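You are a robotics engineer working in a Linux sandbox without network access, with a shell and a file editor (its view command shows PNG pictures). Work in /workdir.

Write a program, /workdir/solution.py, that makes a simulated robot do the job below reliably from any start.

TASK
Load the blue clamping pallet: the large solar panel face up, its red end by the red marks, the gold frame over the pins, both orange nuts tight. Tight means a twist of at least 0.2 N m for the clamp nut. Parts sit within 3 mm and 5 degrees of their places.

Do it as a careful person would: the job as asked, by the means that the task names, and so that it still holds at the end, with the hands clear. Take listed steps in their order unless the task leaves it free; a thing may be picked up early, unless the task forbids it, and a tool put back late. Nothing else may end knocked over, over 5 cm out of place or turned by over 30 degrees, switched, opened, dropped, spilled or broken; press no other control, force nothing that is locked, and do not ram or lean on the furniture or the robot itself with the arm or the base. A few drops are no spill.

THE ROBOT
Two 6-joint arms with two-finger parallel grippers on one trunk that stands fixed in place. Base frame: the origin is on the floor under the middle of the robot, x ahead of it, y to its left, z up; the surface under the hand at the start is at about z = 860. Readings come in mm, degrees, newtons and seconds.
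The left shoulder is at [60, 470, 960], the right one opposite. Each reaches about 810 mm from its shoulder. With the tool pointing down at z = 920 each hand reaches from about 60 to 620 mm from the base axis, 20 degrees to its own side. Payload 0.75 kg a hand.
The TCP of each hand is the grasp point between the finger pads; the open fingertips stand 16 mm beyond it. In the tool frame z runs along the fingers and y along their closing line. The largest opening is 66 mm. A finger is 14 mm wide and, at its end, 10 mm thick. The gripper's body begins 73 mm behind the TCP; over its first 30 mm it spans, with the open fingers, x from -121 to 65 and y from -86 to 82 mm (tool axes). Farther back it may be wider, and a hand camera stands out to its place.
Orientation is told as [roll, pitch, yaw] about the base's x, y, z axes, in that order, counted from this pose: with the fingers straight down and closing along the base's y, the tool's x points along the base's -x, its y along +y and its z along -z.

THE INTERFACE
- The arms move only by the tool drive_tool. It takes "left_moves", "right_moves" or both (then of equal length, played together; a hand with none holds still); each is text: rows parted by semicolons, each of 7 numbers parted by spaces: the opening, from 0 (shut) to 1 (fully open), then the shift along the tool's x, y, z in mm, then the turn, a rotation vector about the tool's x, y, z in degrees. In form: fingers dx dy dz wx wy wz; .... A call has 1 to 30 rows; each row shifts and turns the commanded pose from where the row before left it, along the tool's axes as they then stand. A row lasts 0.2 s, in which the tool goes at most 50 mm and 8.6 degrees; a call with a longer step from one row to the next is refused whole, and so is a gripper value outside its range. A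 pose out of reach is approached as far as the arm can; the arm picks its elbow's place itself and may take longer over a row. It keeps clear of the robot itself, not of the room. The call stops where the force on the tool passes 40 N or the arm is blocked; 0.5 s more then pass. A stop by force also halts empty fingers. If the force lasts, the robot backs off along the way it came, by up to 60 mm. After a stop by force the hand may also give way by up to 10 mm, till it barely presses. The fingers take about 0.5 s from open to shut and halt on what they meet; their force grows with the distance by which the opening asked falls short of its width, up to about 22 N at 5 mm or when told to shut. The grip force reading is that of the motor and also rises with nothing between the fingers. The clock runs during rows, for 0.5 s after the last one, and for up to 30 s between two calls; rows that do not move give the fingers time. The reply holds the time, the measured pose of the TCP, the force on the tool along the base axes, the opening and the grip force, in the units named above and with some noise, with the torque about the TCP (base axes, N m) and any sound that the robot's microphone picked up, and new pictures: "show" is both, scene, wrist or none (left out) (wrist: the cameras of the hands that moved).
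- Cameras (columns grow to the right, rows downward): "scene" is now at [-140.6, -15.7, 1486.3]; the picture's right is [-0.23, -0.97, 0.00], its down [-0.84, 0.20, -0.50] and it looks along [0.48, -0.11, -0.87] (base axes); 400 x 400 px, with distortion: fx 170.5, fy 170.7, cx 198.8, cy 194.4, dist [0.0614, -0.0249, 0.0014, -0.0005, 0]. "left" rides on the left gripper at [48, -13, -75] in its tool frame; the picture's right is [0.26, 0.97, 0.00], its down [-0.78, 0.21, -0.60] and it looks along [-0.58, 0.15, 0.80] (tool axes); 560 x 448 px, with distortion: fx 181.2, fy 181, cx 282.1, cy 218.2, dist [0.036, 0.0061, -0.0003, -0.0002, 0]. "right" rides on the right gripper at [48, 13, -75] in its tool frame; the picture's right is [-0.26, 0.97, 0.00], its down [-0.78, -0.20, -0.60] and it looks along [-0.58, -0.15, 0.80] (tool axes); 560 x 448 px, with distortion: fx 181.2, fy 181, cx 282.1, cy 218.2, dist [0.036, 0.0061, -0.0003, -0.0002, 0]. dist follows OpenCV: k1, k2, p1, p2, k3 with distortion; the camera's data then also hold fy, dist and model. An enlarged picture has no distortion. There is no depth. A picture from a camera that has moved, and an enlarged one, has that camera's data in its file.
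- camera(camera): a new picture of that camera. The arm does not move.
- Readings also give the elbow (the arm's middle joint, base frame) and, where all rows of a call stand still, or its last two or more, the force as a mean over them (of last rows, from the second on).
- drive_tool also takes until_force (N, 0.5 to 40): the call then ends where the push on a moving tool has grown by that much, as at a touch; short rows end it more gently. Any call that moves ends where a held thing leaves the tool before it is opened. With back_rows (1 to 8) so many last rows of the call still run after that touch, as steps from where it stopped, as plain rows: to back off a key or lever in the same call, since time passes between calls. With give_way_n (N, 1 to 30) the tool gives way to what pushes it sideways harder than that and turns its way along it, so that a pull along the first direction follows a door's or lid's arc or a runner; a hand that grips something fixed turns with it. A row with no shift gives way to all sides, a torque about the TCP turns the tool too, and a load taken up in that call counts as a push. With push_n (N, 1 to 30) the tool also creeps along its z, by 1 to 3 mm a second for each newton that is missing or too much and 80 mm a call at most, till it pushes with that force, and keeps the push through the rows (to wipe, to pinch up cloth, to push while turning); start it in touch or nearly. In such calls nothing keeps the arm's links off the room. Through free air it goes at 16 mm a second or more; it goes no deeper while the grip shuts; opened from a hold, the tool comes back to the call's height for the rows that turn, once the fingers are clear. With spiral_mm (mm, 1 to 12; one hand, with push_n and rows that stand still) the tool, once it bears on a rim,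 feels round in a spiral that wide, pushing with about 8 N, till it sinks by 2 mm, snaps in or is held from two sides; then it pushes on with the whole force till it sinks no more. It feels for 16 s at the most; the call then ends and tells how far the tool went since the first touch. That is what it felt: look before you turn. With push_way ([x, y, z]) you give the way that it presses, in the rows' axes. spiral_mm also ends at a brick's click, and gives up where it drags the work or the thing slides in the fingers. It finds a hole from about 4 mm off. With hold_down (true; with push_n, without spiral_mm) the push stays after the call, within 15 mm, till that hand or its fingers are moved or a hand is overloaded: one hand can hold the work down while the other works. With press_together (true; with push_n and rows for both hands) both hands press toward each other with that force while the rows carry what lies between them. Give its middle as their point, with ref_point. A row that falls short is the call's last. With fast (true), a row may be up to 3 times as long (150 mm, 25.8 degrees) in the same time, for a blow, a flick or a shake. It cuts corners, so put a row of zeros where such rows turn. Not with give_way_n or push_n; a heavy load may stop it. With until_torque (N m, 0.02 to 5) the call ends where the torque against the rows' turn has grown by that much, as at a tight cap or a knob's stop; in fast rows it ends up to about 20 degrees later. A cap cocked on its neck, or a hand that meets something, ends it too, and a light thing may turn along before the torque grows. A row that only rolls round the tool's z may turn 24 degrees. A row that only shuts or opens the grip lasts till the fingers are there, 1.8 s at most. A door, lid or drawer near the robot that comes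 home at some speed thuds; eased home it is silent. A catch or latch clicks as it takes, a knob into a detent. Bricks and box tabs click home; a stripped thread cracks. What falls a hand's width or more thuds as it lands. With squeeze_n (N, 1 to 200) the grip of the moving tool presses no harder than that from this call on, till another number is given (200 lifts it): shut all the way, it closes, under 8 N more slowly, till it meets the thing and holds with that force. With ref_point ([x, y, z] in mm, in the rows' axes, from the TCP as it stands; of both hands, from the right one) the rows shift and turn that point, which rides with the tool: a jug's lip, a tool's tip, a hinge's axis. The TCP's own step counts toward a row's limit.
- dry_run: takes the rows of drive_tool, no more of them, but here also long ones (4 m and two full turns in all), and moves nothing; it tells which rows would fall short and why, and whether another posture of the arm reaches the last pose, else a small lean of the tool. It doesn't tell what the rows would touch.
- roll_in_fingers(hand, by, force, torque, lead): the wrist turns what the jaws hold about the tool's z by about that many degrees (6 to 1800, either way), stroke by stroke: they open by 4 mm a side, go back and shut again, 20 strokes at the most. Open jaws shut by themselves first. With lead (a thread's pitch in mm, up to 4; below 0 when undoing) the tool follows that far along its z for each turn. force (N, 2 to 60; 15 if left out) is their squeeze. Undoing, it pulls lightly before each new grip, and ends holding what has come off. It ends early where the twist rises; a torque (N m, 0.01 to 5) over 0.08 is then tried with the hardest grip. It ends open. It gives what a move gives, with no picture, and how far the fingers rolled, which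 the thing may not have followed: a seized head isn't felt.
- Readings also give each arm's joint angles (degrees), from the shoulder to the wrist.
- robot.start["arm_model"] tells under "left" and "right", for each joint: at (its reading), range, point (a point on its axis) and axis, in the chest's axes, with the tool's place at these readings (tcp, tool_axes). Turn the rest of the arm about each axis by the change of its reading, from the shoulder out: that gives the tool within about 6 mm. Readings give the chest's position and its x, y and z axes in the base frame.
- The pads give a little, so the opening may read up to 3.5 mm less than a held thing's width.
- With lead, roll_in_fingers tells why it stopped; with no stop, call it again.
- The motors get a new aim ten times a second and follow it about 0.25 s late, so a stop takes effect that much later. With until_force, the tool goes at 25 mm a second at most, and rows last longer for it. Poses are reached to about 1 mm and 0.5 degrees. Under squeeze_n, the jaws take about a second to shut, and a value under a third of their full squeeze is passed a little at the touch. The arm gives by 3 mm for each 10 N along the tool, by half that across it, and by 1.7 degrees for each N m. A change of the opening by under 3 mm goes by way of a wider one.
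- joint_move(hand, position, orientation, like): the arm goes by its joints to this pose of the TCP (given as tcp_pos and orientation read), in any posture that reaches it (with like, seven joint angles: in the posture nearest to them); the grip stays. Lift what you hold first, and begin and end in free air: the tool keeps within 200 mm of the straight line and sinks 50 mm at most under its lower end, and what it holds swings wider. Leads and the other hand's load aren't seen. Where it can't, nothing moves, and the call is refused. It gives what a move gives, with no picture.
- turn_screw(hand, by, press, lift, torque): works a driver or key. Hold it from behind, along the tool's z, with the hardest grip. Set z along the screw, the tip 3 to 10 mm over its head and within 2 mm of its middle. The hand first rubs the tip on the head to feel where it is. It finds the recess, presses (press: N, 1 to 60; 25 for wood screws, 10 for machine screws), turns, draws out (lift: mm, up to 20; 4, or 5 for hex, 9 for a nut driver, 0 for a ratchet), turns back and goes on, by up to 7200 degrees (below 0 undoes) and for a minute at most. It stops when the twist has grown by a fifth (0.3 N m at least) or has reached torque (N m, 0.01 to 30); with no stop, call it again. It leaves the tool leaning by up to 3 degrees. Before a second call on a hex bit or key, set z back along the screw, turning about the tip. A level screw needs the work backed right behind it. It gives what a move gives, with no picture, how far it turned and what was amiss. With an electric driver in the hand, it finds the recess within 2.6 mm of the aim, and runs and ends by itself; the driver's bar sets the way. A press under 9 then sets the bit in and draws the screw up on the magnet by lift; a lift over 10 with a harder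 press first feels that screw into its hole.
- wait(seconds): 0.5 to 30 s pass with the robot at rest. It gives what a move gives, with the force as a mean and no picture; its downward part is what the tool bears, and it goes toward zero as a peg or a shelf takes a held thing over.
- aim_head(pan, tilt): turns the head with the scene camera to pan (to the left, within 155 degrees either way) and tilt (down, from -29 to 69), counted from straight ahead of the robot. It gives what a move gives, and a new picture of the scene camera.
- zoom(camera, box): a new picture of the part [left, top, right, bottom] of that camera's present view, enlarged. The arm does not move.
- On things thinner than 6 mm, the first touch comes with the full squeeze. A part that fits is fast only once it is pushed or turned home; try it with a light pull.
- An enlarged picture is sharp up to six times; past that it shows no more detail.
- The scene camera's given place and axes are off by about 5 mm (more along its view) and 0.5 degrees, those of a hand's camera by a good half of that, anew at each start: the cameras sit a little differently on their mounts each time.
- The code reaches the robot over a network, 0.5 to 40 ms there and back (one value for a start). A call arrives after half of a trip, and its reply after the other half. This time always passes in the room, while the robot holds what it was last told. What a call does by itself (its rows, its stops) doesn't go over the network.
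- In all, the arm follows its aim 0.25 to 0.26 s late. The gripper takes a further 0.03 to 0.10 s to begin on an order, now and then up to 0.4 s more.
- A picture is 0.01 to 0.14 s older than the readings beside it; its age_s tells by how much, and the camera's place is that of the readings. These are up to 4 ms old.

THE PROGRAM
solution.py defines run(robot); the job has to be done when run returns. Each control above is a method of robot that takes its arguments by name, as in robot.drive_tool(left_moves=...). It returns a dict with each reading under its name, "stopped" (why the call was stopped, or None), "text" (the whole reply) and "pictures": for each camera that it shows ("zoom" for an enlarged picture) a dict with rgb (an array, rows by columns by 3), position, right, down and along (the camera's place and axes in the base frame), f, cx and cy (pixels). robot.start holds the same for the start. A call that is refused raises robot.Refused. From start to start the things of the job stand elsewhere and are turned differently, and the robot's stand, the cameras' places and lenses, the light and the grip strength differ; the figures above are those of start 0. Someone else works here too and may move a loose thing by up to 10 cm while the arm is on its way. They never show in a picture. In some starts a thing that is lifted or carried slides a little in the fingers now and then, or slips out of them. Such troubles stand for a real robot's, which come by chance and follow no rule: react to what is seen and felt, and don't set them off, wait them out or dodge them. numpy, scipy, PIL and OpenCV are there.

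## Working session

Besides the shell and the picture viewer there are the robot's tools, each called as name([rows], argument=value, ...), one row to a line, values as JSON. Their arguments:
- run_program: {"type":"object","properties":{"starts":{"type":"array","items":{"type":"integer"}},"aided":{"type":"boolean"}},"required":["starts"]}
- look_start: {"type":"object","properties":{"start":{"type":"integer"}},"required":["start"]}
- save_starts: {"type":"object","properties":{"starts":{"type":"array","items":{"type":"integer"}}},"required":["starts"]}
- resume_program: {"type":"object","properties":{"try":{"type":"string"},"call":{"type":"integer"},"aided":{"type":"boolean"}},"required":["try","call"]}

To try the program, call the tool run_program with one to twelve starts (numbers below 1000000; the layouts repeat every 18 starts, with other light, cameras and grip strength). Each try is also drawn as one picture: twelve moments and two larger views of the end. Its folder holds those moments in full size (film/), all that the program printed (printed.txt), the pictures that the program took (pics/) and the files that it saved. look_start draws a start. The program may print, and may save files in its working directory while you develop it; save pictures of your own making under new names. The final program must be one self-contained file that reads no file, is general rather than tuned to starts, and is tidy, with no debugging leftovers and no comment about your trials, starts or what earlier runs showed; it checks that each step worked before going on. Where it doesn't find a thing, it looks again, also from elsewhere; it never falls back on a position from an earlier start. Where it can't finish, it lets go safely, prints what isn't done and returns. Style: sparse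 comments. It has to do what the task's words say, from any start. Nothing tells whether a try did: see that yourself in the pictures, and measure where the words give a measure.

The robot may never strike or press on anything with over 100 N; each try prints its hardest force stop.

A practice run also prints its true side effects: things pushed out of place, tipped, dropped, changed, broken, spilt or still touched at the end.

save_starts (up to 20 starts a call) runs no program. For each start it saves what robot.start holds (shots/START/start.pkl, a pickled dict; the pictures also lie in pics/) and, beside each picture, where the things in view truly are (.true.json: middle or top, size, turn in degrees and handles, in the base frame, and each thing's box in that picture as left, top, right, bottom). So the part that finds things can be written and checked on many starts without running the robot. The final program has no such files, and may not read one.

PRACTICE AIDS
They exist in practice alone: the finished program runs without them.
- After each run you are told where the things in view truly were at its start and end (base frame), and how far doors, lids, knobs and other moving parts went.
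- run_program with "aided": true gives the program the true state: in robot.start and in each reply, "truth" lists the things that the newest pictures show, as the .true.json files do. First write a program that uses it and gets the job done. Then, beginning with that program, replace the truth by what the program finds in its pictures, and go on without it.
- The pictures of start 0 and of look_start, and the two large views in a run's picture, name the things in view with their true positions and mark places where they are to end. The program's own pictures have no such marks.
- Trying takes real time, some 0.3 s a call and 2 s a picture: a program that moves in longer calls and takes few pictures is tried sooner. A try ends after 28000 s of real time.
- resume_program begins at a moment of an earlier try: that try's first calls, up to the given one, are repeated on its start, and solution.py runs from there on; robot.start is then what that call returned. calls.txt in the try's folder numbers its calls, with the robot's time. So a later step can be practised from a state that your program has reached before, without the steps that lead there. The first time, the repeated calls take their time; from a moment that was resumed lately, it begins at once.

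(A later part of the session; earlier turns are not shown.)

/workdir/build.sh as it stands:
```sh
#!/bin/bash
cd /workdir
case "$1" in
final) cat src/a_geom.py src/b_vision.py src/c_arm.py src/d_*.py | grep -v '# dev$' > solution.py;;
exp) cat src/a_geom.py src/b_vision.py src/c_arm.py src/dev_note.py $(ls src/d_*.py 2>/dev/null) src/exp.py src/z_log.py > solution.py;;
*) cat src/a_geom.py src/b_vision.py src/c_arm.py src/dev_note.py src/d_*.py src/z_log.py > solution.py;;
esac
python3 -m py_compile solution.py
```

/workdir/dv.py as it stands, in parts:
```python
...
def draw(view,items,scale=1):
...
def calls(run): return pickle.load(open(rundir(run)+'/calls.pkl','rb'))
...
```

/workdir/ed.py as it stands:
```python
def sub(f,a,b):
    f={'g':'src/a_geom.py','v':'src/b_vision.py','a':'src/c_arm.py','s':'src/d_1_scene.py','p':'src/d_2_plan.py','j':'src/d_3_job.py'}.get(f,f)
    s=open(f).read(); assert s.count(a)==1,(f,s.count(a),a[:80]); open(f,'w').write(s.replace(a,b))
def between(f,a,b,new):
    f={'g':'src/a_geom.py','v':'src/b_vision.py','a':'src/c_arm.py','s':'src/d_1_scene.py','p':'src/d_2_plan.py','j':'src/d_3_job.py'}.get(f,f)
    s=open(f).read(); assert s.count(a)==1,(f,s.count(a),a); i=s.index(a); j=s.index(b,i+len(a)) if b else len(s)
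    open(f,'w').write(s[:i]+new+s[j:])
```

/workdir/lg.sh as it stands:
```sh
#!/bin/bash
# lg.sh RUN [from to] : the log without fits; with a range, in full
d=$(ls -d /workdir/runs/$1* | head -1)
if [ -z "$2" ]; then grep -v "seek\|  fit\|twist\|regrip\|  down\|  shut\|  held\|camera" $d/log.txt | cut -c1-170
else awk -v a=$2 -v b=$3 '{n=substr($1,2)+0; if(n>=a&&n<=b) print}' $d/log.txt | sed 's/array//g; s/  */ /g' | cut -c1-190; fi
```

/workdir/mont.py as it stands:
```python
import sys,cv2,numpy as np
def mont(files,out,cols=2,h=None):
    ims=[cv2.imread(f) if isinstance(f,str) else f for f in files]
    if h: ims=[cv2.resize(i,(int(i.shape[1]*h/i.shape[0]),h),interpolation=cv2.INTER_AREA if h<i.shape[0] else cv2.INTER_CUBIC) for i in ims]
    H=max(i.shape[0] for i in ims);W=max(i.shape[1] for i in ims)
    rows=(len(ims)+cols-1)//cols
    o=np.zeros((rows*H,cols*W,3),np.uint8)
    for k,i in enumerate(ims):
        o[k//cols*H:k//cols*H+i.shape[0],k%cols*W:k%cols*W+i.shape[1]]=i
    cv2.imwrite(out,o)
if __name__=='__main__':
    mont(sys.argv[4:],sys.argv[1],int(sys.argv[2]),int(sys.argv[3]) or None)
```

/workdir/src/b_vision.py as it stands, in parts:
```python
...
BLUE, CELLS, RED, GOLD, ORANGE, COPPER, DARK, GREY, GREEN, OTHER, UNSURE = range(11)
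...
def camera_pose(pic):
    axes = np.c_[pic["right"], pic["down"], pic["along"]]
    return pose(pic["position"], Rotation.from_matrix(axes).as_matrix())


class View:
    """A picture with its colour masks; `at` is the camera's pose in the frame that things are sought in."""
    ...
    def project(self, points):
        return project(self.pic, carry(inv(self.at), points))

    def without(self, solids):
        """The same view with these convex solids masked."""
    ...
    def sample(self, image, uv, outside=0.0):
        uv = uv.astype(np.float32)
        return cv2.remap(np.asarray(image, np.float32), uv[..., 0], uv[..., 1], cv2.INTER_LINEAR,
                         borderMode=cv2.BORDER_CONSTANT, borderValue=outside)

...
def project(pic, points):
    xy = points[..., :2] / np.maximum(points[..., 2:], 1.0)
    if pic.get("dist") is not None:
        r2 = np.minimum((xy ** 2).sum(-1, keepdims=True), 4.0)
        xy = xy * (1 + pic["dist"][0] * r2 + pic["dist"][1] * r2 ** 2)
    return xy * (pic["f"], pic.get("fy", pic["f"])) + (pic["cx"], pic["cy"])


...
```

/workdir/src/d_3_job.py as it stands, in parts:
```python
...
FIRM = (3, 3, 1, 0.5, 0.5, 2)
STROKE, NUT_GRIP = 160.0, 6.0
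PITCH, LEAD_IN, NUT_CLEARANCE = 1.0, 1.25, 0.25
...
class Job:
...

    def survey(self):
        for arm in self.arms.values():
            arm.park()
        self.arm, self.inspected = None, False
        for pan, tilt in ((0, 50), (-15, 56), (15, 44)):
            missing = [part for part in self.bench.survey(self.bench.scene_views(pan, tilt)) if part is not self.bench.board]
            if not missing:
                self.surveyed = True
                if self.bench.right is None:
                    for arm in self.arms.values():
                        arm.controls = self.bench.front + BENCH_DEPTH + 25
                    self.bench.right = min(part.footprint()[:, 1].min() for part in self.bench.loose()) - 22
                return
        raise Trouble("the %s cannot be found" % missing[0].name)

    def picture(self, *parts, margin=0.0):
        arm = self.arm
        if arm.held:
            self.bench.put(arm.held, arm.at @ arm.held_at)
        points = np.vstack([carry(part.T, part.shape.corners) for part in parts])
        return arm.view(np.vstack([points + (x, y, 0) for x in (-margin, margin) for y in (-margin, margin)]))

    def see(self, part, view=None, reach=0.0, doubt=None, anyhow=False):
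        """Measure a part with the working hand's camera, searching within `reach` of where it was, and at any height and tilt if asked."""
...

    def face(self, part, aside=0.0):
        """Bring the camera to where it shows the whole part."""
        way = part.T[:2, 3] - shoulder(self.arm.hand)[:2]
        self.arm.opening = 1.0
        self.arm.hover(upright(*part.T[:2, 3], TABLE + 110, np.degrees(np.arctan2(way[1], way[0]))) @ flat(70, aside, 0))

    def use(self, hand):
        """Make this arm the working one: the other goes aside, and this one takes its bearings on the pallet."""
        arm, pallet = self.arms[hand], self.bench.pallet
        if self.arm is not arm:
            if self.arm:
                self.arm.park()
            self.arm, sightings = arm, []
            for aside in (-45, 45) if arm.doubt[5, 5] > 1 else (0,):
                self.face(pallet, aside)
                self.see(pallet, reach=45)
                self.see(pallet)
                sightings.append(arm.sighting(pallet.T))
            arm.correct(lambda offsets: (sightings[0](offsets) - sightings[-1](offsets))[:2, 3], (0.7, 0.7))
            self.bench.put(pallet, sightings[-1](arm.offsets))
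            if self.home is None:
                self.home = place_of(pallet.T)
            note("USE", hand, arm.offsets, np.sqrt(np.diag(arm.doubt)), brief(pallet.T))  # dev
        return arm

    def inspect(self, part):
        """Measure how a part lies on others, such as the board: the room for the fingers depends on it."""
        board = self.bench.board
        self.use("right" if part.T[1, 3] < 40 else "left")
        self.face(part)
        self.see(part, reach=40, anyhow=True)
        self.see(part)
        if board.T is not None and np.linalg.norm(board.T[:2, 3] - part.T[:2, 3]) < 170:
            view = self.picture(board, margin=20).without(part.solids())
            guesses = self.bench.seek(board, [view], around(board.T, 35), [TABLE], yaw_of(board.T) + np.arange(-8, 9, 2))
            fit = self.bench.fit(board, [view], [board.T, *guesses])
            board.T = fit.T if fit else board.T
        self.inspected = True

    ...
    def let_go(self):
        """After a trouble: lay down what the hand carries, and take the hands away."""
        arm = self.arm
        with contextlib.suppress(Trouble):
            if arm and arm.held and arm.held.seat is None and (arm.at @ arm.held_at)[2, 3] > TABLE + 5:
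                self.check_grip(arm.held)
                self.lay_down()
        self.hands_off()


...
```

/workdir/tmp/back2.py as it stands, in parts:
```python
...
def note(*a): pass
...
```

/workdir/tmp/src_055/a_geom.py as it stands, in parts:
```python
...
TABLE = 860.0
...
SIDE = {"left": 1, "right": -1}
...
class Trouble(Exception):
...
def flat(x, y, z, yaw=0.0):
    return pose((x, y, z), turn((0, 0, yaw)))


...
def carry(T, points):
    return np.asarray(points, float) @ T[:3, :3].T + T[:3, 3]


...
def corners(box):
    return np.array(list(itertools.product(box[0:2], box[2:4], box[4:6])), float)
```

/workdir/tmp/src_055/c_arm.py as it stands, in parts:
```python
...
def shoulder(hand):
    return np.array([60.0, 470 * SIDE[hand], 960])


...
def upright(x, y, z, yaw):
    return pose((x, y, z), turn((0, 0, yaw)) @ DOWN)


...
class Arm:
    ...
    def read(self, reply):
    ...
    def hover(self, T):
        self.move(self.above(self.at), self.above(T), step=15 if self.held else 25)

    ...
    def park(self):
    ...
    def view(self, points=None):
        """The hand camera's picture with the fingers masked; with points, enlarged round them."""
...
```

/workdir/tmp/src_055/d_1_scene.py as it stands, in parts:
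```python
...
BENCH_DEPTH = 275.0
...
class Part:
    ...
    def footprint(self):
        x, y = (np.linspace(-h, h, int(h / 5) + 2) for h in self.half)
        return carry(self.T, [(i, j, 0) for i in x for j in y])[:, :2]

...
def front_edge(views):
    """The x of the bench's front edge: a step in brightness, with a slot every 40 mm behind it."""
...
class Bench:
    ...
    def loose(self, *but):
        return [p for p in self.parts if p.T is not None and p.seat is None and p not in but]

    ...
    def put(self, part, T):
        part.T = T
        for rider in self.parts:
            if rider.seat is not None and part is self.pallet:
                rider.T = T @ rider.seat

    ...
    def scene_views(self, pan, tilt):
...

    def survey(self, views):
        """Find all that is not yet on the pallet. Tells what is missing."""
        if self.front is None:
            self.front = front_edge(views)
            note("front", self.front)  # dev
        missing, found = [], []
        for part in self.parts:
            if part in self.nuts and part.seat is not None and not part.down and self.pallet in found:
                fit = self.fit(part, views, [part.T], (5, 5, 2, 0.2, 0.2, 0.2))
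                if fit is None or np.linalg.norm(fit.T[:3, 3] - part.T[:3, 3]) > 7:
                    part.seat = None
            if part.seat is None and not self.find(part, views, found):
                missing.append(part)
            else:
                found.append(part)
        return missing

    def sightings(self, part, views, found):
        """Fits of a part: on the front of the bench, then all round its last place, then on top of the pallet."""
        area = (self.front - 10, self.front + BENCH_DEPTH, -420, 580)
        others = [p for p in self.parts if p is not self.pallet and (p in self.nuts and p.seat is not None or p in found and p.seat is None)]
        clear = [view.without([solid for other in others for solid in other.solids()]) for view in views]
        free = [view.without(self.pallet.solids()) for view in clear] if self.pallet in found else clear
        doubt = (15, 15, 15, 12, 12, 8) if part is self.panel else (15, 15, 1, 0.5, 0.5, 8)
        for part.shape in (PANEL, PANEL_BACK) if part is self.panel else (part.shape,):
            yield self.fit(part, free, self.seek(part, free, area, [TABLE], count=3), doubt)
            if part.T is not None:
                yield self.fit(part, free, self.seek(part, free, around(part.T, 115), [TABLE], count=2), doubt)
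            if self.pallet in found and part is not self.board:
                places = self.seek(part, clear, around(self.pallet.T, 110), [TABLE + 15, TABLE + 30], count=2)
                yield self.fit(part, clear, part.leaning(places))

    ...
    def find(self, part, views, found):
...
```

```bash
cd /workdir; ./lg.sh 056_start145 50 85 | grep -v "nut\|frame\|board"; cat sh2.py; ls runs/056_start145/pics | head -50 | tr '\n' ' '
```

```text
#50 down [ 0.72 0.01 1.13 0.02 -0.06 -0.16] [-11.7 -9.5 11.5]
#52 shut 47.8 [1.3 2.5 5.1] [ 0. -0.29 1.18 -0.08 0.2 0.05]
#53 seek panel [(0.66, ([ 406.99, -198.74, 9.52, 71.25]))]
#53 fit panel 10 456 0.91 [ 404.03 -197.41 9.9 74.4 -18.55 8.45] [0.02 0.04 0.1 0.42 0.23 0.06]
#55 fit panel 11 465 0.93 [ 402.41 -199.34 60.28 74.56 -18.81 9.34] [0.02 0.03 0.1 0.37 0.2 0.05]
#55 held [ 8.8 1.92 -5.01 15.16 10.08 1.99]
#55 stands 7.67
#56 stopped right stopped in row 16 (right hand): the held thing left the tool; the commanded pose is now the measured one [415.43 -75.67 936.73] [-6.6 -4.9 -2.6]
#56 TROUBLE the right arm was stopped: stopped in row 16 (right hand): the held thing left the tool; the commanded pose is now the measured one
#64 seek pallet [(0.61, ([427., 40., 0., -80.])), (0.11, ([409., 120., 0., 105.])), (0.08, ([371., 20., 0., -65.]))]
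#64 fit pallet 11 571 0.87 [428.82 39.46 -0.85 -78.41 -0.18 0.02] [0.13 0.66 0.73 0.23 0.27 0.21]
#64 seek panel [(0.0, ([403., 66., 0., -80.])), (0.0, ([445., 68., 0., 80.])), (0.0, ([439., 40., 0., 105.]))]
#64 seek panel [(-0.25, ([419.41, -84.34, 0. , -90. ])), (-0.26, ([393.41, -84.34, 0. , -85. ]))]
#64 seek panel [(0.13, ([410.82, 93.46, 15. , 10. ])), (0.1, ([ 448.82, -10.54, 15. , -160. ])), (0.14, ([400.82, 91.46, 30. , 5. ])), (0.09, ([ 434.82, -10.54, 30. , -160. ]))]
#64 fit panel 11 269 0.77 [401.58 92.31 34.98 11.4 15.23 -14.23] [10.28 1.86 5.14 1.92 6.02 1.95]
#64 seek panel [(0.27, ([ 327., -30., 0., -115.])), (0.21, ([353., -26., 0., -5.])), (0.16, ([327., -4., 0., -75.]))]
#64 fit panel 11 36 0.19 [352.78 -28.23 8.09 -7.41 2.13 -0.97] [15. 1.4 7.91 11.95 11.49 3.11]
#64 seek panel [(-0.28, ([409.41, -84.34, 0. , 75. ])), (-0.29, ([435.41, -84.34, 0. , 120. ]))]
#64 seek panel [(0.24, ([ 318.82, -18.54, 15. , -115. ])), (0.13, ([322.82, -44.54, 15. , -85. ])), (0.22, ([320.82, -22.54, 30. , 0. ])), (0.02, ([318.82, -48.54, 30. , 110. ]))]
#64 fit panel 11 96 0.2 [ 325.65 -40.29 19.33 -106.04 -19.02 12.4 ] [ 4.09 3.31 14.16 8.99 9.91 2.2 ]
#68 seek pallet [(0.61, ([429., 38., 0., -80.])), (0.1, ([411., 118., 0., 105.])), (0.08, ([367., 20., 0., -70.]))]
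#68 fit pallet 11 552 0.87 [429.96 37.65 -1.27 -78.45 -0.16 0.03] [0.13 0.66 0.71 0.23 0.28 0.22]
#68 seek panel [(0.0, ([435., 48., 0., 45.])), (0.0, ([435., 88., 0., 0.])), (0.0, ([457., 20., 0., 100.]))]
#68 seek panel [(-0.23, ([421.41, -84.34, 0. , -85. ])), (-0.25, ([395.41, -84.34, 0. , -90. ]))]
#68 seek panel [(0.11, ([411.96, 91.65, 15. , 10. ])), (0.08, ([ 449.96, -12.35, 15. , -160. ])), (0.1, ([399.96, 89.65, 30. , 10. ])), (0.08, ([ 435.96, -12.35, 30. , -160. ]))]
#68 fit panel 11 259 0.81 [402.91 89.88 32.72 11.77 14.18 -15.6 ] [10.18 1.83 5.1 1.89 6.13 1.97]
#68 seek panel [(0.28, ([ 335., -20., 0., -135.])), (0.1, ([335., -46., 0., -95.])), (0.05, ([361., -20., 0., 10.]))]
#68 fit panel 11 0 0.0 [ 335. -20. 0. -135. 0. 0.] [15. 15. 15. 12. 12. 8.]
#68 seek panel [(-0.28, ([417.41, -84.34, 0. , 90. ])), (-0.29, ([ 391.41, -84.34, 0. , -130. ]))]
#68 seek panel [(0.25, ([335.96, -24.35, 15. , 0. ])), (0.04, ([325.96, 1.65, 15. , 90. ])), (0.23, ([319.96, -24.35, 30. , 0. ])), (0.02, ([319.96, 1.65, 30. , 80. ]))]
#68 fit panel 11 72 0.19 [318.73 -27.47 24.63 -6.67 14.8 5.33] [15. 3. 12.3 7.07 10.89 3.08]
#72 seek pallet [(0.63, ([427., 40., 0., -80.])), (0.12, ([407., 122., 0., 105.])), (0.08, ([369., 22., 0., -65.]))]
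#72 fit pallet 11 483 0.75 [426.76 40.87 -0.23 -78.36 -0.1 -0.1 ] [0.24 0.8 0.91 0.23 0.31 0.27]
#72 seek panel [(0.0, ([401., 64., 0., 105.])), (0.0, ([459., 22., 0., 100.])), (0.0, ([447., 48., 0., -55.]))]
#72 seek panel [(-0.26, ([409.41, -84.34, 0. , -75. ])), (-0.26, ([287.41, -84.34, 0. , 10. ]))]
#72 seek panel [(0.13, ([410.76, 94.87, 15. , 10. ])), (0.06, ([ 448.76, -9.13, 15. , -160. ])), (0.12, ([398.76, 94.87, 30. , 10. ])), (0.07, ([ 434.76, -7.13, 30. , -160. ]))]
#72 fit panel 11 337 0.75 [391.5 93.1 41.63 11.12 10.54 -14.88] [6.79 2.27 5.78 1.74 1.61 0.68]
#72 seek panel [(0.34, ([335., -14., 0., 75.])), (0.31, ([ 331., -40., 0., -100.])), (0.05, ([361., -24., 0., 0.]))]
#72 fit panel 11 32 0.17 [323.21 -36.94 -6.15 -98.33 1.34 0.55] [ 1.17 9.55 12.08 11.7 11.29 2.39]
#72 seek panel [(-0.29, ([407.41, -84.34, 0. , 110. ])), (-0.29, ([287.41, -84.34, 0. , -40. ]))]
#72 seek panel [(0.31, ([ 324.76, -13.13, 15. , -110. ])), (0.29, ([320.76, -39.13, 15. , 80. ])), (0.29, ([316.76, -23.13, 30. , -10. ])), (0.07, ([316.76, 2.87, 30. , 65. ]))]
#72 fit panel 11 82 0.24 [ 330.31 -9.75 18.33 -103.85 -18.38 8.77] [ 1.95 3.91 14.51 11.4 8.92 2.17]
#72 TROUBLE the panel cannot be found
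#76 seek pallet [(0.61, ([429., 40., 0., -80.])), (0.11, ([409., 122., 0., 105.])), (0.08, ([371., 20., 0., -65.]))]
#76 fit pallet 11 566 0.87 [429.08 39.41 -0.79 -78.4 -0.18 0.03] [0.13 0.66 0.73 0.23 0.27 0.21]
#76 seek panel [(0.0, ([419., 68., 0., -80.])), (0.0, ([419., 20., 0., -80.])), (0.0, ([445., 54., 0., 105.]))]
#76 seek panel [(-0.25, ([411.41, -84.34, 0. , -80. ])), (-0.27, ([385.41, -84.34, 0. , -90. ]))]
#76 seek panel [(0.12, ([411.08, 93.41, 15. , 10. ])), (0.08, ([ 449.08, -10.59, 15. , -160. ])), (0.11, ([401.08, 91.41, 30. , 5. ])), (0.08, ([ 437.08, -10.59, 30. , -160. ]))]
#76 fit panel 11 272 0.78 [403.46 92.56 33.71 11.46 15.32 -13.95] [10.51 1.9 5.29 2.03 6.21 1.98]
#76 seek panel [(0.27, ([ 333., -20., 0., -115.])), (0.12, ([333., -46., 0., 90.])), (0.06, ([359., -22., 0., 5.]))]
#76 fit panel 11 0 0.0 [ 333. -20. 0. -115. 0. 0.] [15. 15. 15. 12. 12. 8.]
#76 seek panel [(-0.29, ([411.41, -84.34, 0. , 75. ])), (-0.29, ([437.41, -84.34, 0. , 120. ]))]
#76 seek panel [(0.25, ([ 319.08, -24.59, 15. , -115. ])), (0.11, ([345.08, -22.59, 15. , 0. ])), (0.22, ([319.08, -22.59, 30. , 0. ])), (0.01, ([319.08, -48.59, 30. , 110. ]))]
#76 fit panel 11 90 0.19 [ 325.7 -40.29 19.47 -106.57 -17.43 13.11] [ 4.34 3.69 14.03 10.03 10.23 2.53]
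#80 seek pallet [(0.61, ([429., 38., 0., -80.])), (0.1, ([409., 120., 0., 105.])), (0.08, ([367., 20., 0., -70.]))]
#80 fit pallet 11 555 0.88 [429.99 37.74 -1.29 -78.44 -0.14 0.04] [0.13 0.66 0.71 0.23 0.28 0.22]
#80 seek panel [(0.0, ([ 425., 6., 0., -140.])), (0.0, ([ 425., 78., 0., -140.])), (0.0, ([451., 56., 0., 105.]))]
#80 seek panel [(-0.23, ([421.41, -84.34, 0. , -85. ])), (-0.25, ([395.41, -84.34, 0. , -90. ]))]
#80 seek panel [(0.11, ([411.99, 91.74, 15. , 10. ])), (0.07, ([ 449.99, -12.26, 15. , -160. ])), (0.1, ([399.99, 89.74, 30. , 10. ])), (0.07, ([ 435.99, -12.26, 30. , -160. ]))]
#80 fit panel 11 262 0.81 [402.78 89.95 32.06 11.69 12.92 -15.78] [10.01 1.9 5.35 1.93 5.95 1.92]
#80 seek panel [(0.27, ([349., -28., 0., -5.])), (0.07, ([327., -2., 0., 105.])), (0.02, ([353., -2., 0., 30.]))]
#80 fit panel 11 74 0.23 [348.88 -29.18 2.85 -8.64 1.2 -1.67] [15. 1.22 10.48 10.7 10.93 1.33]
#80 seek panel [(-0.28, ([417.41, -84.34, 0. , 90. ])), (-0.29, ([ 391.41, -84.34, 0. , -130. ]))]
#80 seek panel [(0.25, ([335.99, -28.26, 15. , -10. ])), (0.07, ([319.99, -2.26, 15. , 100. ])), (0.23, ([325.99, -26.26, 30. , -5. ])), (0.01, ([319.99, -0.26, 30. , 80. ]))]
#80 fit panel 11 80 0.21 [325.46 -29.25 28.76 -7.01 12.61 -0.53] [15. 2.85 14.48 11.81 11.51 2.3 ]
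#84 seek pallet [(0.64, ([427., 40., 0., -80.])), (0.12, ([407., 122., 0., 105.])), (0.08, ([369., 22., 0., -65.]))]
#84 fit pallet 11 485 0.76 [426.68 40.82 -0.16 -78.36 -0.12 -0.1 ] [0.24 0.8 0.91 0.24 0.31 0.26]
#84 seek panel [(0.0, ([425., 82., 0., 95.])), (0.0, ([425., 46., 0., 95.])), (0.0, ([425., 4., 0., 95.]))]
#84 seek panel [(-0.26, ([407.41, -84.34, 0. , -75. ])), (-0.27, ([287.41, -84.34, 0. , 10. ]))]
#84 seek panel [(0.12, ([410.68, 94.82, 15. , 10. ])), (0.08, ([ 448.68, -9.18, 15. , -160. ])), (0.12, ([398.68, 94.82, 30. , 10. ])), (0.08, ([ 436.68, -7.18, 30. , -155. ]))]
#84 fit panel 11 339 0.76 [392.05 93.16 40.95 11.21 10.42 -14.72] [6.84 2.29 5.86 1.76 1.61 0.68]
#84 seek panel [(0.33, ([ 331., -20., 0., -110.])), (0.15, ([333., -46., 0., -80.])), (0.11, ([357., -20., 0., 5.]))]
#84 fit panel 11 16 0.09 [ 327.66 -6.68 -4.82 -105.28 0.32 -0.12] [ 2.48 9.16 12.27 11.79 11.86 5.68]
#84 seek panel [(-0.29, ([ 407.41, -84.34, 0. , -110. ])), (-0.29, ([287.41, -84.34, 0. , -40. ]))]
#84 seek panel [(0.3, ([ 320.68, -17.18, 15. , -110. ])), (0.17, ([320.68, -43.18, 15. , -85. ])), (0.28, ([316.68, -23.18, 30. , -10. ])), (0.07, ([316.68, 2.82, 30. , 65. ]))]
#84 fit panel 11 76 0.22 [ 329.3 -9.54 19.86 -103.71 -18.52 8.51] [ 1.97 3.91 14.52 11.49 9.23 2.25]
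#84 TROUBLE the panel cannot be found
# sh2.py run:idx ... : stored views with their fits
exec(open('/workdir/dv.py').read())
ims=[]
for a in sys.argv[1:]:
    run,k=a.split(':');v=oneview(run,int(k))
    im=up(draw(v,[(eval(n),T,h) for n,T,h in v.d['fits']]));cv2.putText(im,a,(5,20),0,.7,(0,0,255),2);ims.append(im)
mont(ims,'/workdir/tmp/a.png',min(3,len(ims)) if len(ims)!=4 else 2)
000_left.json 000_left.png 000_right.json 000_right.png 000_scene.json 000_scene.png 004_zoom.json 004_zoom.png 007_zoom.json 007_zoom.png 009_zoom.json 009_zoom.png 013_zoom.json 013_zoom.png 016_zoom.json 016_zoom.png 018_zoom.json 018_zoom.png 021_scene.json 021_scene.png 022_zoom.json 022_zoom.png 023_zoom.json 023_zoom.png 024_zoom.json 024_zoom.png 027_zoom.json 027_zoom.png 028_zoom.json 028_zoom.png 030_zoom.json 030_zoom.png 031_zoom.json 031_zoom.png 034_zoom.json 034_zoom.png 035_zoom.json 035_zoom.png 036_zoom.json 036_zoom.png 039_zoom.json 039_zoom.png 048_zoom.json 048_zoom.png 052_zoom.json 052_zoom.png 062_zoom.json 062_zoom.png 065_zoom.json 065_zoom.png 
```

```bash
cd /workdir && cat > tmp/sc.py <<'EOF'
# sc.py run call... : scene zooms with green mask
exec(open('/workdir/dv.py').read())
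C=calls(sys.argv[1]);ims=[]
for c in sys.argv[2:]:
    p=C[int(c)][2]['pictures']['zoom'];v=View(p,camera_pose(p));im=draw(v,[]);ims.append(cv2.resize(im,None,fx=1.2,fy=1.2))
    im=im.copy();im[v.masks[GREEN]>0]=(255,0,255);ims.append(cv2.resize(im,None,fx=1.2,fy=1.2))
mont(ims,'/workdir/tmp/a.png',2)
EOF
python3 tmp/sc.py 056_start145 63 67; ./lg.sh 056_start145 30 50
```

```text
#30 seek board [(0.67, ([ 455.77, -183.27, 0. , 65.45]))]
#30 fit board 6 169 0.7 [ 451.26 -185.48 3.01 63.4 -0.39 0.04] [0.29 0.29 0.47 0.24 0.23 0.22]
#30 TAKE panel right 244 [ 8. 0. -4.41 12.97 9.96 1.13]
#32 seek panel [(0.76, ([ 403.73, -197.73, 10.27, 75.16]))]
#32 fit panel 7 466 0.87 [ 403.53 -196.76 9.35 75.35 -16.78 8.24] [0.03 0.07 0.24 0.59 0.47 0.11]
#40 fit panel 8 470 0.9 [ 402.66 -197.16 9.69 75.32 -17.39 8.43] [0.03 0.04 0.2 0.56 0.27 0.06]
#44 fit panel 9 471 0.9 [ 402.99 -196.74 9.52 75.25 -17.19 8.25] [0.02 0.03 0.12 0.46 0.25 0.06]
#50 down [ 0.72 0.01 1.13 0.02 -0.06 -0.16] [-11.7 -9.5 11.5]
```

View /workdir/tmp/a.png

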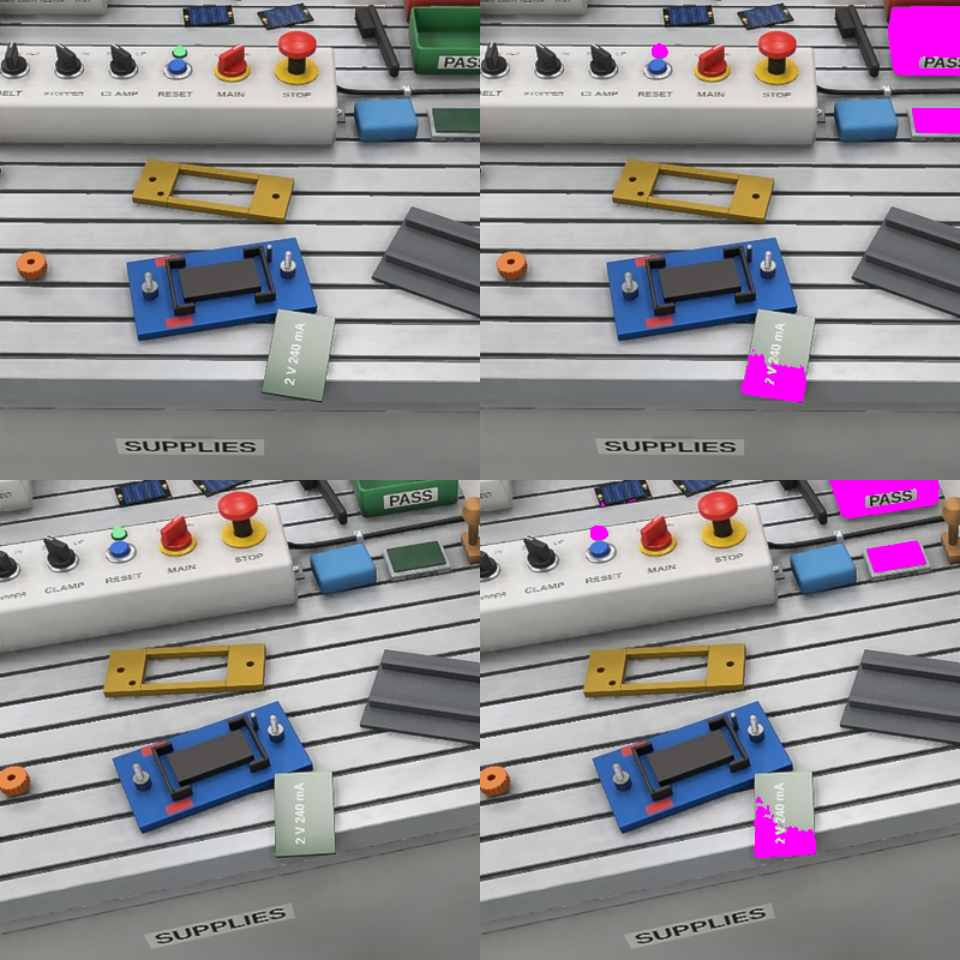

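```bash
cd /workdir && for d in runs/03[3-9]* runs/04* runs/056*; do [ -f $d/log.txt ] && awk -v d=$(basename $d) '/TAKE/{p=$3} /stopped.*held thing left/{s=s" "p$1} END{if(s)print d,s}' $d/log.txt; done; ls -d runs/03[3-9]* runs/04* runs/056* | wc -l; grep -h "TROUBLE" runs/04[3-9]*/log.txt runs/056*/log.txt | sed 's/^#[0-9]* //; s/row [0-9]*//' | cut -c1-110 | sort | uniq -c | sort -rn
```

```text
035_start0  nut#460 nut#460 nut#678 nut#678 nut#1135 nut#1135 nut#1248 nut#1248 nut#1422 nut#1422 nut#1538 nut#1538 nut#1646 nut#1646 nut#1758 nut#1758 nut#1759 nutNot
037_start0  pallet#184 pallet<run_path>.Trouble: palletTROUBLE
038_start0  frame#945 frame#945
039_start19  panel#45 panel#45
039_start25  nut#371
039_start26  nut#607 nut#607 nut#668 nut#733
040_start18  nut#517 nut#517 nut#666 nut#666 nut#733 nut#733 nut#795 nut#795 nut#861 nut#861 nut#927 nut#927 nut#995 nut#995 nut#1060 nut#1060 nut#1128 nut#1128 nut#1199 nut#1199 nut#1269 nut#1269 nut#1338 nut#1338 nutNot
040_start5  nut#658 nut#885 nut#885 nut#951 nut#951 nut#952 nut#1027 nut#1027 nut#1028 nut#1102 nut#1102 nutNot
041_start36  nut#793 nut#793
042_start40  frame#454 frame#520 frame#520
042_start44  frame#169 frame#284 frame#284 frame#411
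043_start60  nut#582 nut#582 nut#583
043_start62  panel#50 panel#50
044_start68  frame#106 frame#106 frame#183
044_start81  panel#83 panel#83 frame#201
045_start68  panel#42 panel#42 frame#258 frame#258 frame#297 frame#297 frame#335 frame#335
045_start90  panel#42 panel#42 panel#84 panel#84
046_start110  frame#254 frame#254 frame#357
046_start115  panel#115 panel#115
046_start116  panel#68
047_start115  panel#43 panel#43
047_start120  frame#110 frame#110
047_start128  frame#147 frame#147
048_start126  panel#47 panel#47
048_start90  frame#195 frame#195
049_start129  frame#183 frame#183 frame#267 frame#267
049_start133  panel#64 panel#64 frame#162 frame#162
049_start135  frame#143 frame#143
056_start145  panel#56 panel#56
056_start148  panel#69 panel#69 frame#192 frame#192
056_start149  panel#45 panel#45 frame#173 frame#173 frame#174
056_start152  frame#316
113
     62 TROUBLE the nut is not where it was
     48 TROUBLE the panel cannot be found
     22 TROUBLE the frame cannot be found
     20 TROUBLE the pallet is not where it was
     16 TROUBLE the nut is not held
     15 TROUBLE the left arm was stopped: stopped in  (left hand): the held thing left the tool; the commanded pose is
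     13 TROUBLE the panel is not where it was
     12 TROUBLE the right arm was stopped: stopped in  (right hand): the held thing left the tool; the commanded pose 
     12 TROUBLE the frame dropped
     11 TROUBLE the panel dropped
     11 TROUBLE the nut dropped
     10 TROUBLE the panel cannot be brought to the pallet
      9 TROUBLE the frame needs another grip
      7 TROUBLE the right arm does not follow
      6 TROUBLE the fingers did not get down beside the panel
      4 TROUBLE the panel needs another grip
      4 TROUBLE the left arm does not follow
      4 TROUBLE the frame is not where it was
      3 TROUBLE the frame is not held
      3 TROUBLE the frame does not go into its place
      1 TROUBLE the right arm was stopped: stopped in  (right hand): the arm was blocked (hand on the other arm); the 
      1 TROUBLE the panel is not held
      1 TROUBLE the pallet is out of reach
      1 TROUBLE the pallet is not held
      1 TROUBLE the nut is not on its stud
      1 TROUBLE the left arm was stopped: stopped in  (left hand): the force on the tool passed its limit at 40 N (the
      1 TROUBLE the fingers met something over the nut
```

```bash
cd /workdir && ./lg.sh 056_start152 | sed -n 1,90p | cut -c1-150; ./lg.sh 056_start151 495 510
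```

```text
#15 front 333.0
#21 USE right [-0.    0.01  0.1  -1.15 -1.52  4.52] [0.31 0.45 0.76 0.19 0.4  0.45] [ 478.06  -79.6    -0.04 -104.33   -0.32    0.16]
#25 TAKE panel right 302 [16.    0.    1.22  0.   10.    0.  ]
#52   stands 0.0
#55   off [ 0.66  0.77 31.42 -0.22 -4.27  0.77] [-0.3 -0.7 -0.8]
#62   off [-0.22  1.64 15.49  0.24 -0.2  -0.42] [3.4 2.  2. ]
#68   off [-0.23  0.08  6.48  0.21  0.04 -0.02] [-4.2 -4.   0.2]
#72   off [-0.27 -0.07  0.62  0.26  0.42 -0.  ] [7.7 5.4 8.7]
#76   SEATED panel [-0.49  0.17  0.81  0.32  0.7  -0.12]
#76 PLAN frame [ 154.67 1628.22]
#76 SHIFT pallet right 10 [ 478.38  -78.84 -104.28] [388.   -28.49 -89.28]
#76 TAKE pallet right 10 [35.  0. 12.  0.  0.  0.]
#106 USE left [ 0.01  0.03 -0.15 -0.85  0.71  3.97] [0.31 0.46 0.8  0.19 0.43 0.45] [376.78 -31.96   0.1  -89.34   0.05   0.15]
#106 TAKE frame left 15 [  0.     0.     3.89   0.   -20.     0.  ]
#132   off [-1.54 -0.74 28.54 -0.88  0.43  0.25] [-2.1  3.8 -0.2]
#133   off [-0.35 -0.98 28.55 -0.69  0.13 -0.02] [-2.1  3.8 -0.2]
#136   off [-1.91  0.55 20.    0.14  0.09  0.09] [  8.9 -11.1   0.8]
#138   off [ 0.5   0.78 15.45  0.44 -0.59 -0.09] [ 3.2 -4.3 11.7]
#140   off [-0.86 -0.32 15.89  0.24 -0.28 -0.22] [-2.4  5.3 -6.4]
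#143   off [ 1.05  1.02 15.47  0.38 -0.66 -0.07] [-0.3  2.2 11. ]
#145   off [-0.64  0.3  17.25  0.22 -0.44 -0.08] [-4.   5.8 -6.4]
#147   off [ 0.12  0.65 15.45  0.52 -0.67  0.05] [ 6.1 -7.6 13. ]
#149   off [-1.57 -0.47 15.93  0.05 -0.03 -0.  ] [-3.3  5.4 -6.8]
#151   off [ 1.13  0.37 15.52  0.56 -0.74  0.02] [ 5.3 -4.  11.4]
#153   off [-0.13 -0.78 17.55  0.31 -0.21  0.03] [-3.2  6.4 -7. ]
#155   off [ 0.61 -0.08 15.38  0.32 -0.64  0.15] [  8.3 -11.8  10.5]
#157   off [-1.22 -1.03 16.88 -0.09 -0.18  0.11] [-3.1  4.8 -6.6]
#161   off [-1.05 -0.93 15.34  0.23 -0.54  0.04] [-0.3  1.4  8.9]
#163   off [-2.63 -1.9  17.53  0.01 -0.11 -0.  ] [-3.5  5.  -6.7]
#167   off [-0.47  0.21 15.28  0.13 -0.57 -0.19] [-7.6 11.6 10.1]
#169   off [-2.25 -1.09 16.73 -0.12 -0.06 -0.24] [ 5.  -6.  -3.9]
#169 TROUBLE the frame does not go into its place
#169 LAY [488.    61.51   0.   -69.58   0.     0.  ]
#194 USE left [ 0.01  0.06 -0.24 -1.11  0.77  4.09] [0.32 0.44 0.77 0.14 0.38 0.41] [375.37 -31.51  -0.18 -89.35   0.29  -0.2 ]
#197 TAKE frame left 15 [  0.     0.     3.89   0.   -20.     0.  ]
#218   off [-3.61 -0.7  27.93 -0.99  0.11  0.19] [-11.9  17.2  -3.8]
#220   off [ 0.79 -1.57 22.53 -0.91  0.56 -0.36] [-11.5  15.3  -3. ]
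#223   off [ 1.27  0.84 15.67  0.25 -0.42  0.05] [ 13.8 -17.1   1.6]
#225   off [ 0.95  0.72 15.37  0.68 -0.7   0.06] [ 7.9 -8.9 13.8]
#227   off [ 0.16 -0.1  16.18  0.49 -0.41 -0.07] [-0.2  0.2 -8.8]
#232   off [ 1.09  0.23 15.26  0.23 -0.72  0.04] [ 0.4 -2.7 16.4]
#234   off [-0.15 -0.25 17.5   0.14 -0.32  0.12] [ 5.2 -7.3 -4.3]
#237   off [ 0.4   0.47 15.24  0.5  -0.82 -0.12] [ 3.6 -5.4  9.2]
#239   off [-0.31 -0.29 16.38  0.23 -0.46 -0.13] [-1.2  1.4 -7.3]
#244   off [-0.47  0.18 15.23  0.27 -0.77  0.11] [-0.4  1.6 11. ]
#246   off [-1.29 -0.04 15.46  0.35 -0.55  0.04] [ 0.3 -0.1 -8.4]
#251   off [ 0.48  0.93 15.22  0.43 -0.75  0.1 ] [-2.   6.   9.9]
#253   off [ 2.09  0.94 20.02  0.63 -0.69  0.03] [-0.3  0.3 -7.3]
#255   off [-0.1   0.38 15.19  0.28 -0.7   0.23] [  9.  -13.4   8.9]
#257   off [-1.26 -0.61 16.6   0.05 -0.39  0.14] [-0.9  1.6 -7.6]
#261   off [-0.24  0.03 15.22  0.31 -0.73 -0.06] [ 5.2 -5.1 13.4]
#263   off [-0.71 -0.85 18.19  0.07 -0.39 -0.05] [ 0.5  0.2 -8.4]
#263 TROUBLE the frame does not go into its place
#263 LAY [488.    61.51   0.   -69.34  -0.     0.  ]
#289 USE left [ 0.01  0.06 -0.13 -1.1   0.83  3.87] [0.33 0.43 0.75 0.13 0.36 0.37] [375.79 -30.94   0.3  -89.09   0.27  -0.26]
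#292 TAKE frame left 15 [  0.     0.     3.89   0.   -20.     0.  ]
#315 TROUBLE the frame is not held
#316 stopped left stopped in row 1 (left hand): the held thing left the tool; the commanded pose is now the measured one [487.46  65.57 932.03] [-10.3
#323   FLIP frame
#326 USE left [ 0.02  0.04 -0.12 -1.11  0.84  3.78] [0.34 0.42 0.73 0.12 0.35 0.35] [375.75 -30.4    0.21 -89.02   0.33  -0.33]
#329 TAKE frame left 15 [  0.     0.     3.89   0.   -20.     0.  ]
#355   off [-5.85  0.25 32.35 -0.67  0.08  0.2 ] [-12.2  15.3  -3.2]
#360   off [ 0.65 -0.48 28.48  0.19 -0.14  0.1 ] [ 6.1 -8.8  2.2]
#364   off [-1.6   0.25 19.4  -0.16 -0.09  0.13] [  9.7 -11.7   1.3]
#376   off [-0.26 -0.4   0.48  0.52 -0.07 -0.34] [ 11.9 -14.8  12.5]
#380   SEATED frame [-0.78 -0.04  1.04 -0.04 -0.01 -0.18]
#380 PLAN nut [  23.88 1955.25]
#380 SHIFT pallet left 1 [377.1  -34.81 -89.1 ] [ 408.    101.51 -104.1 ]
#380 TAKE pallet left 1 [-35.     0.    13.22   0.   -10.     0.  ]
#406 TAKE nut left 0 [0. 0. 5. 0. 0. 0.]
#434   off [ 1.49  0.63 13.27  0.32 -0.34 -0.18] [-12.8  16.2  -4.4]
#436   off [ 0.94  0.2  13.5   0.37 -0.15  0.34] [-12.8  16.2  -4.4]
#440   off [-0.73 -1.4   6.01 -0.11  0.08  0.15] [ 12.2 -15.1   2.2]
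#450   off [ 0.54  0.02 -0.59 -0.17  0.16 -0.27] [ 10.3 -12.    9.9]
#458   nut at 61.11 0.11 34.48 [ 408.16  100.38   -0.7  -105.69   -0.42    0.15]
#469   nut at 60.79 0.05 32.95 [ 407.54   99.78   -0.3  -105.78   -0.49    0.16]
#479   nut at 60.89 0.15 32.89 [ 407.01   99.02   -1.18 -106.75   -0.34    0.14]
#485    run 2.28 0.02
#491   nut at 60.98 0.11 30.68 [ 407.83   99.02   -0.49 -106.74   -0.34    0.21]
#497    run 2.17 0.03
#498    run 2.06 0.03
#499    run 1.95 0.05
#500    run 1.84 0.04
#501    run 1.72 0.01
#502    run 1.61 0.05
#503    run 1.5 0.04
#504    run 1.39 0.03
#510   nut at 61.16 0.06 30.48 [ 406.98   96.07   -0.54 -107.86   -0.33    0.33]
#515    run 1.28 0.05
#516    run 1.17 0.07
#495 twist -36 T 0.28 w 23.4 h 7.6
#495 TIGHT 0.29 0 0.05 [-4.11 1.26]
#500 straddle 24.2
#504 seek nut [(0.83, ([ 327.22, 27.62, 29.2 , -143.12]))]
#504 fit nut 100 130 0.98 [ 326.61 29.43 29.91 -143.12 -0.23 -0.61] [0.16 0.08 0.3 0.2 0.2 0.2 ]
#507 regrip [-1.38 -3.24 -8.95 -0.84 0.36 -0. ]
#507 TROUBLE the nut is not held
```

```bash
cd /workdir && cat > tmp/gl.py <<'EOF'
exec(open('/workdir/dv.py').read())
C=calls('056_start145')
for c in (63,67,71):
    p=C[c][2]['pictures']['zoom'];v=View(p,camera_pose(p))
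    r,g,b=np.log(cv2.GaussianBlur(v.rgb,(0,0),.7)+12).transpose(2,0,1);u,w=r-g,g-b
    T=flat(353,-28,TABLE+5,-9)
    for x in (-30,-15,0,15,30):
        uv=v.project(carry(T,[(x,y,0) for y in (-18,-14,14,18)]))[None]
        print(c,x,v.sample(u,uv).mean().round(3),v.sample(w,uv).mean().round(3),v.sample(v.rgb,uv)[0].mean(0).round())
    uv=v.project(np.array([(x,y,TABLE) for x in range(345,600,7) for y in range(-110,-60,5)],float))[None]
    print('table',np.percentile(v.sample(u,uv),[1,10,50,90,99]).round(3),np.percentile(v.sample(w,uv),[1,10,50,90,99]).round(3),np.percentile(v.sample(w-u,uv),[1,10,50,90,99]).round(3))
EOF
python3 tmp/gl.py; python3 - <<'EOF'
import glob,re,numpy as np
from collections import Counter
cnt=Counter();ok=[];bad=[];seat=[]
for f in sorted(glob.glob('/workdir/runs/04[3-9]*/log.txt')+glob.glob('/workdir/runs/05*/log.txt')):
    part=None;n=0
    for l in open(f):
        if ' TAKE ' in l: part=l.split()[2];n=0
        if part=='frame' and '  off [' in l:
            a,b=[np.array(x.split(),float) for x in re.findall(r'\[([^\]]*)\]',l)]
            if a[2]<3: cnt[n]+=1;ok.append(a)
            elif b[2]>6 and a[2]<17: n+=1;bad.append(a)
        if 'SEATED frame' in l: seat.append(np.array(re.findall(r'\[([^\]]*)\]',l)[0].split(),float))
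print(sorted(cnt.items()));np.set_printoptions(precision=2,suppress=True)
print(np.mean(ok,0),np.std(ok,0));print(np.mean(seat,0),np.std(seat,0));bad=np.array(bad);print(bad.mean(0),bad.std(0),np.percentile(np.hypot(*bad[:,:2].T),[5,25,50,75,95]),np.histogram(bad[:,2],[3,6,9,12,14,17])[0])
EOF
```

```text
63 -30 -0.096 0.099 [131. 146. 131.]
63 -15 -0.059 0.072 [157. 167. 155.]
63 0 -0.043 0.059 [174. 182. 171.]
63 15 -0.037 0.055 [182. 189. 178.]
63 30 -0.033 0.051 [186. 193. 183.]
table [-0.02 -0.01 -0.    0.    0.01] [-0.03 -0.01 -0.    0.    0.01] [-0.03 -0.01 -0.    0.    0.01]
67 -30 -0.086 0.091 [140. 154. 140.]
67 -15 -0.056 0.068 [163. 173. 161.]
67 0 -0.044 0.062 [175. 183. 171.]
67 15 -0.039 0.057 [181. 189. 178.]
67 30 -0.038 0.054 [186. 194. 183.]
table [-0.02 -0.01 -0.    0.    0.01] [-0.03 -0.01 -0.   -0.    0.  ] [-0.02 -0.01 -0.    0.    0.01]
71 -30 -0.1 0.103 [126. 140. 125.]
71 -15 -0.064 0.077 [147. 158. 145.]
71 0 -0.044 0.058 [169. 177. 166.]
71 15 -0.036 0.053 [178. 185. 175.]
71 30 -0.032 0.048 [183. 189. 180.]
table [-0.02 -0.01 -0.    0.    0.01] [-0.03 -0.01 -0.    0.    0.01] [-0.02 -0.01 -0.    0.01  0.01]
[(0, 76), (1, 10), (2, 1), (3, 3)]
[-0.15 -0.02  0.68  0.04 -0.02  0.03] [0.58 0.46 0.21 0.28 0.1  0.14]
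[-0.13 -0.05  0.98  0.03 -0.06  0.05] [0.54 0.46 0.16 0.51 0.12 0.14]
[ 0.59  0.14 13.57  0.01 -1.05  0.05] [1.   1.17 3.87 0.59 1.63 0.17] [0.39 0.75 1.19 1.72 2.69] [ 7  0  0  1 33]
```

```bash
cd /workdir && cat > tmp/e1.py <<'EOF'
exec(open('/workdir/ed.py').read())
between('j','''    def survey(self):''','''    def picture(self''','''    def outlooks(self, missing):
        """Pictures of the bench from the head, then from the hands, first near the missing thing's last place."""
        bench = self.bench
        for pan, tilt in ((0, 50), (-15, 56), (15, 44)):
            yield bench.scene_views(pan, tilt)
        last = 0 if missing[0].T is None else missing[0].T[1, 3]
        for hand, y in sorted(LOOKOUTS, key=lambda lookout: abs(lookout[1] - last) + 100 * (self.arms[lookout[0]] is not self.arm)):
            if bench.pallet not in missing:
                arm, x = self.use(hand), bench.front + BENCH_DEPTH / 2 - 20
                self.face((x, y), height=160, back=100)
                yield [arm.view(corners((x - 160, x + 160, y - 160, y + 160, TABLE, TABLE)))]

    def survey(self):
        """Find all that is not yet on the pallet; only the board can be done without."""
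        bench = self.bench
        for arm in self.arms.values():
            arm.park()
        self.arm, self.inspected = None, False
        missing = list(bench.parts)
        for views in self.outlooks(missing):
            missing[:] = bench.survey(views, missing)
            if bench.right is None and missing in ([], [bench.board]):
                bench.right = min(part.footprint()[:, 1].min() for part in bench.loose()) - 22
            for arm in self.arms.values():
                arm.controls = bench.front + BENCH_DEPTH + 25
            if missing in ([], [bench.board]):
                self.surveyed = True
                return
        raise Trouble("the %s cannot be found" % missing[0].name)

''')
between('j','''    def face(self, part, aside=0.0):''','''    def use(self''','''    def face(self, place, aside=0.0, height=110.0, back=70.0):
        """Bring the camera to where it shows all round a place."""
        way = place - shoulder(self.arm.hand)[:2]
        self.arm.opening = 1.0
        self.arm.hover(upright(*place, TABLE + height, np.degrees(np.arctan2(way[1], way[0]))) @ flat(back, aside, 0))

''')
sub('j','self.face(pallet, aside)','self.face(pallet.T[:2, 3], aside)')
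sub('j','self.face(part)\n','self.face(part.T[:2, 3])\n')
sub('j','''STROKE, NUT_GRIP =''','''LOOKOUTS = (("right", -280), ("right", -100), ("right", 60), ("left", -60), ("left", 120), ("left", 300), ("left", 460))
STROKE, NUT_GRIP =''')
sub('j','''            if arm and arm.held and arm.held.seat is None and (arm.at @ arm.held_at)[2, 3] > TABLE + 5:
''','''            if arm and arm.held and arm.held.seat is None and (arm.at @ arm.held_at)[2, 3] > TABLE + 5:
                self.bench.put(arm.held, arm.at @ arm.held_at)
''')
between('s','''    def survey(self, views):''','''    def sightings(self''','''    def survey(self, views, sought):
        """Find these parts, unless they are on the pallet. Tells which are still missing."""
        if self.front is None:
            self.front = front_edge(views)
            note("front", self.front)  # dev
        found = [part for part in self.parts if part not in sought]
        for part in sought:
            if part in self.nuts and part.seat is not None and not part.down and self.pallet in found:
                fit = self.fit(part, views, [part.T], (5, 5, 2, 0.2, 0.2, 0.2))
                if fit is None or np.linalg.norm(fit.T[:3, 3] - part.T[:3, 3]) > 7:
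                    part.seat = None
            if part.seat is not None or self.find(part, views, found):
                found.append(part)
        return [part for part in sought if part not in found]

''')
EOF
python3 tmp/e1.py; grep -n "survey(" src/*.py tmp/*.py *.py | grep -v "^solution\|final_" | head -20
```

```text
src/d_1_scene.py:153:    def survey(self, views, sought):
src/d_3_job.py:45:    def survey(self):
src/d_3_job.py:53:            missing[:] = bench.survey(views, missing)
src/d_3_job.py:517:            self.survey()
tmp/bd.py:10:    b.survey(vs);note=_n
tmp/e1.py:2:between('j','''    def survey(self):''','''    def picture(self''','''    def outlooks(self, missing):
tmp/e1.py:14:    def survey(self):
tmp/e1.py:22:            missing[:] = bench.survey(views, missing)
tmp/e1.py:48:between('s','''    def survey(self, views):''','''    def sightings(self''','''    def survey(self, views, sought):
tmp/sv2.py:16:    print(a,[(k['centre'],k['yaw'],k.get('tilt')) for k in t]);b.survey(vs)
sa.py:16:        vs=[View(p,camera_pose(p)) for p in [c[j][2]['pictures']['zoom'] for j in range(i+1,i+4)]];b=Bench(None);m=b.survey(vs);out=[]
sb.py:22:    vs=[View(p,camera_pose(p)) for p in pics];b=Bench(None);b.survey(vs)
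sb2.py:5:        vs=[View(p,camera_pose(p)) for p in pics];b=Bench(None);b.survey(vs)
sv.py:9:    m=b.survey(vs);print('==',s,'front',b.front,'missing',[p.name for p in m],round(time.time()-t,1))
```

```bash
cd /workdir && cat > tmp/e1.py <<'EOF'
exec(open('/workdir/ed.py').read())
between('j','''    def outlooks(self, missing):''','''    def picture(self''','''    def survey(self):
        """Find all that is not yet on the pallet: from the head, and failing that from the hands."""
        bench = self.bench
        for arm in self.arms.values():
            arm.park()
        self.arm, self.inspected = None, False
        missing = bench.survey(bench.scene_views(0, 50), bench.parts)
        for arm in self.arms.values():
            arm.controls = bench.front + BENCH_DEPTH + 25
        for pan, tilt in ((-15, 56), (15, 44)):
            if missing:
                missing = bench.survey(bench.scene_views(pan, tilt), missing)
        if missing and bench.pallet not in missing:
            missing = self.hunt(missing)
        if missing:
            raise Trouble("the %s cannot be found" % missing[0].name)
        self.surveyed = True
        if bench.right is None:
            bench.right = min(part.footprint()[:, 1].min() for part in bench.loose()) - 22

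    def hunt(self, missing):
        """Look over the bench with the hands' cameras, which catch other glare. Tells what is still missing."""
        x, last = self.bench.front + BENCH_DEPTH / 2 - 20, 0 if missing[0].T is None else missing[0].T[1, 3]
        for hand in sorted(SIDE, key=lambda hand: -last * SIDE[hand]):
            for y in sorted(SIDE[hand] * np.array([-60, 110, 280, 450]), key=lambda y: abs(y - last)):
                if missing:
                    arm = self.use(hand)
                    self.face((x, y), height=160, back=100)
                    missing = self.bench.survey([arm.view(corners((x - 160, x + 160, y - 160, y + 160, TABLE, TABLE)))], missing)
        return missing

''')
sub('j','''LOOKOUTS = (("right", -280), ("right", -100), ("right", 60), ("left", -60), ("left", 120), ("left", 300), ("left", 460))
''','')
sub('s','''        """Find these parts, unless they are on the pallet. Tells which are still missing."""''','''        """Find these parts, unless they are on the pallet. Tells which are still missing; the board can be done without."""''')
sub('s','''        return [part for part in sought if part not in found]
''','''        return [part for part in sought if part not in (*found, self.board)]
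''')
sub('s','''        found = [part for part in self.parts if part not in sought]
''','''        found = [part for part in self.parts if part not in (*sought, self.board)]
''')
sub('j','''        self.face(part.T[:2, 3])
        self.see(part, reach=40, anyhow=True)
''','''        self.face(part.T[:2, 3])
        try:
            self.see(part, reach=40, anyhow=True)
        except Trouble:
            self.face(part.T[:2, 3], 60 * SIDE[self.arm.hand])
            self.see(part, reach=40, anyhow=True)
''')
EOF
python3 tmp/e1.py; echo 'REPLAY=("056_start145",56)' > src/exp.py; ./build.sh exp; sed -n 50,58p runs/056_start145/calls.txt | cut -c1-150
```

```text
50 67.8 s drive_tool
51 68.5 s drive_tool
52 69.8 s drive_tool
53 69.9 s zoom
54 71.8 s drive_tool
55 71.8 s zoom
56 75.9 s drive_tool
57 76.8 s drive_tool
58 78.1 s drive_tool
```

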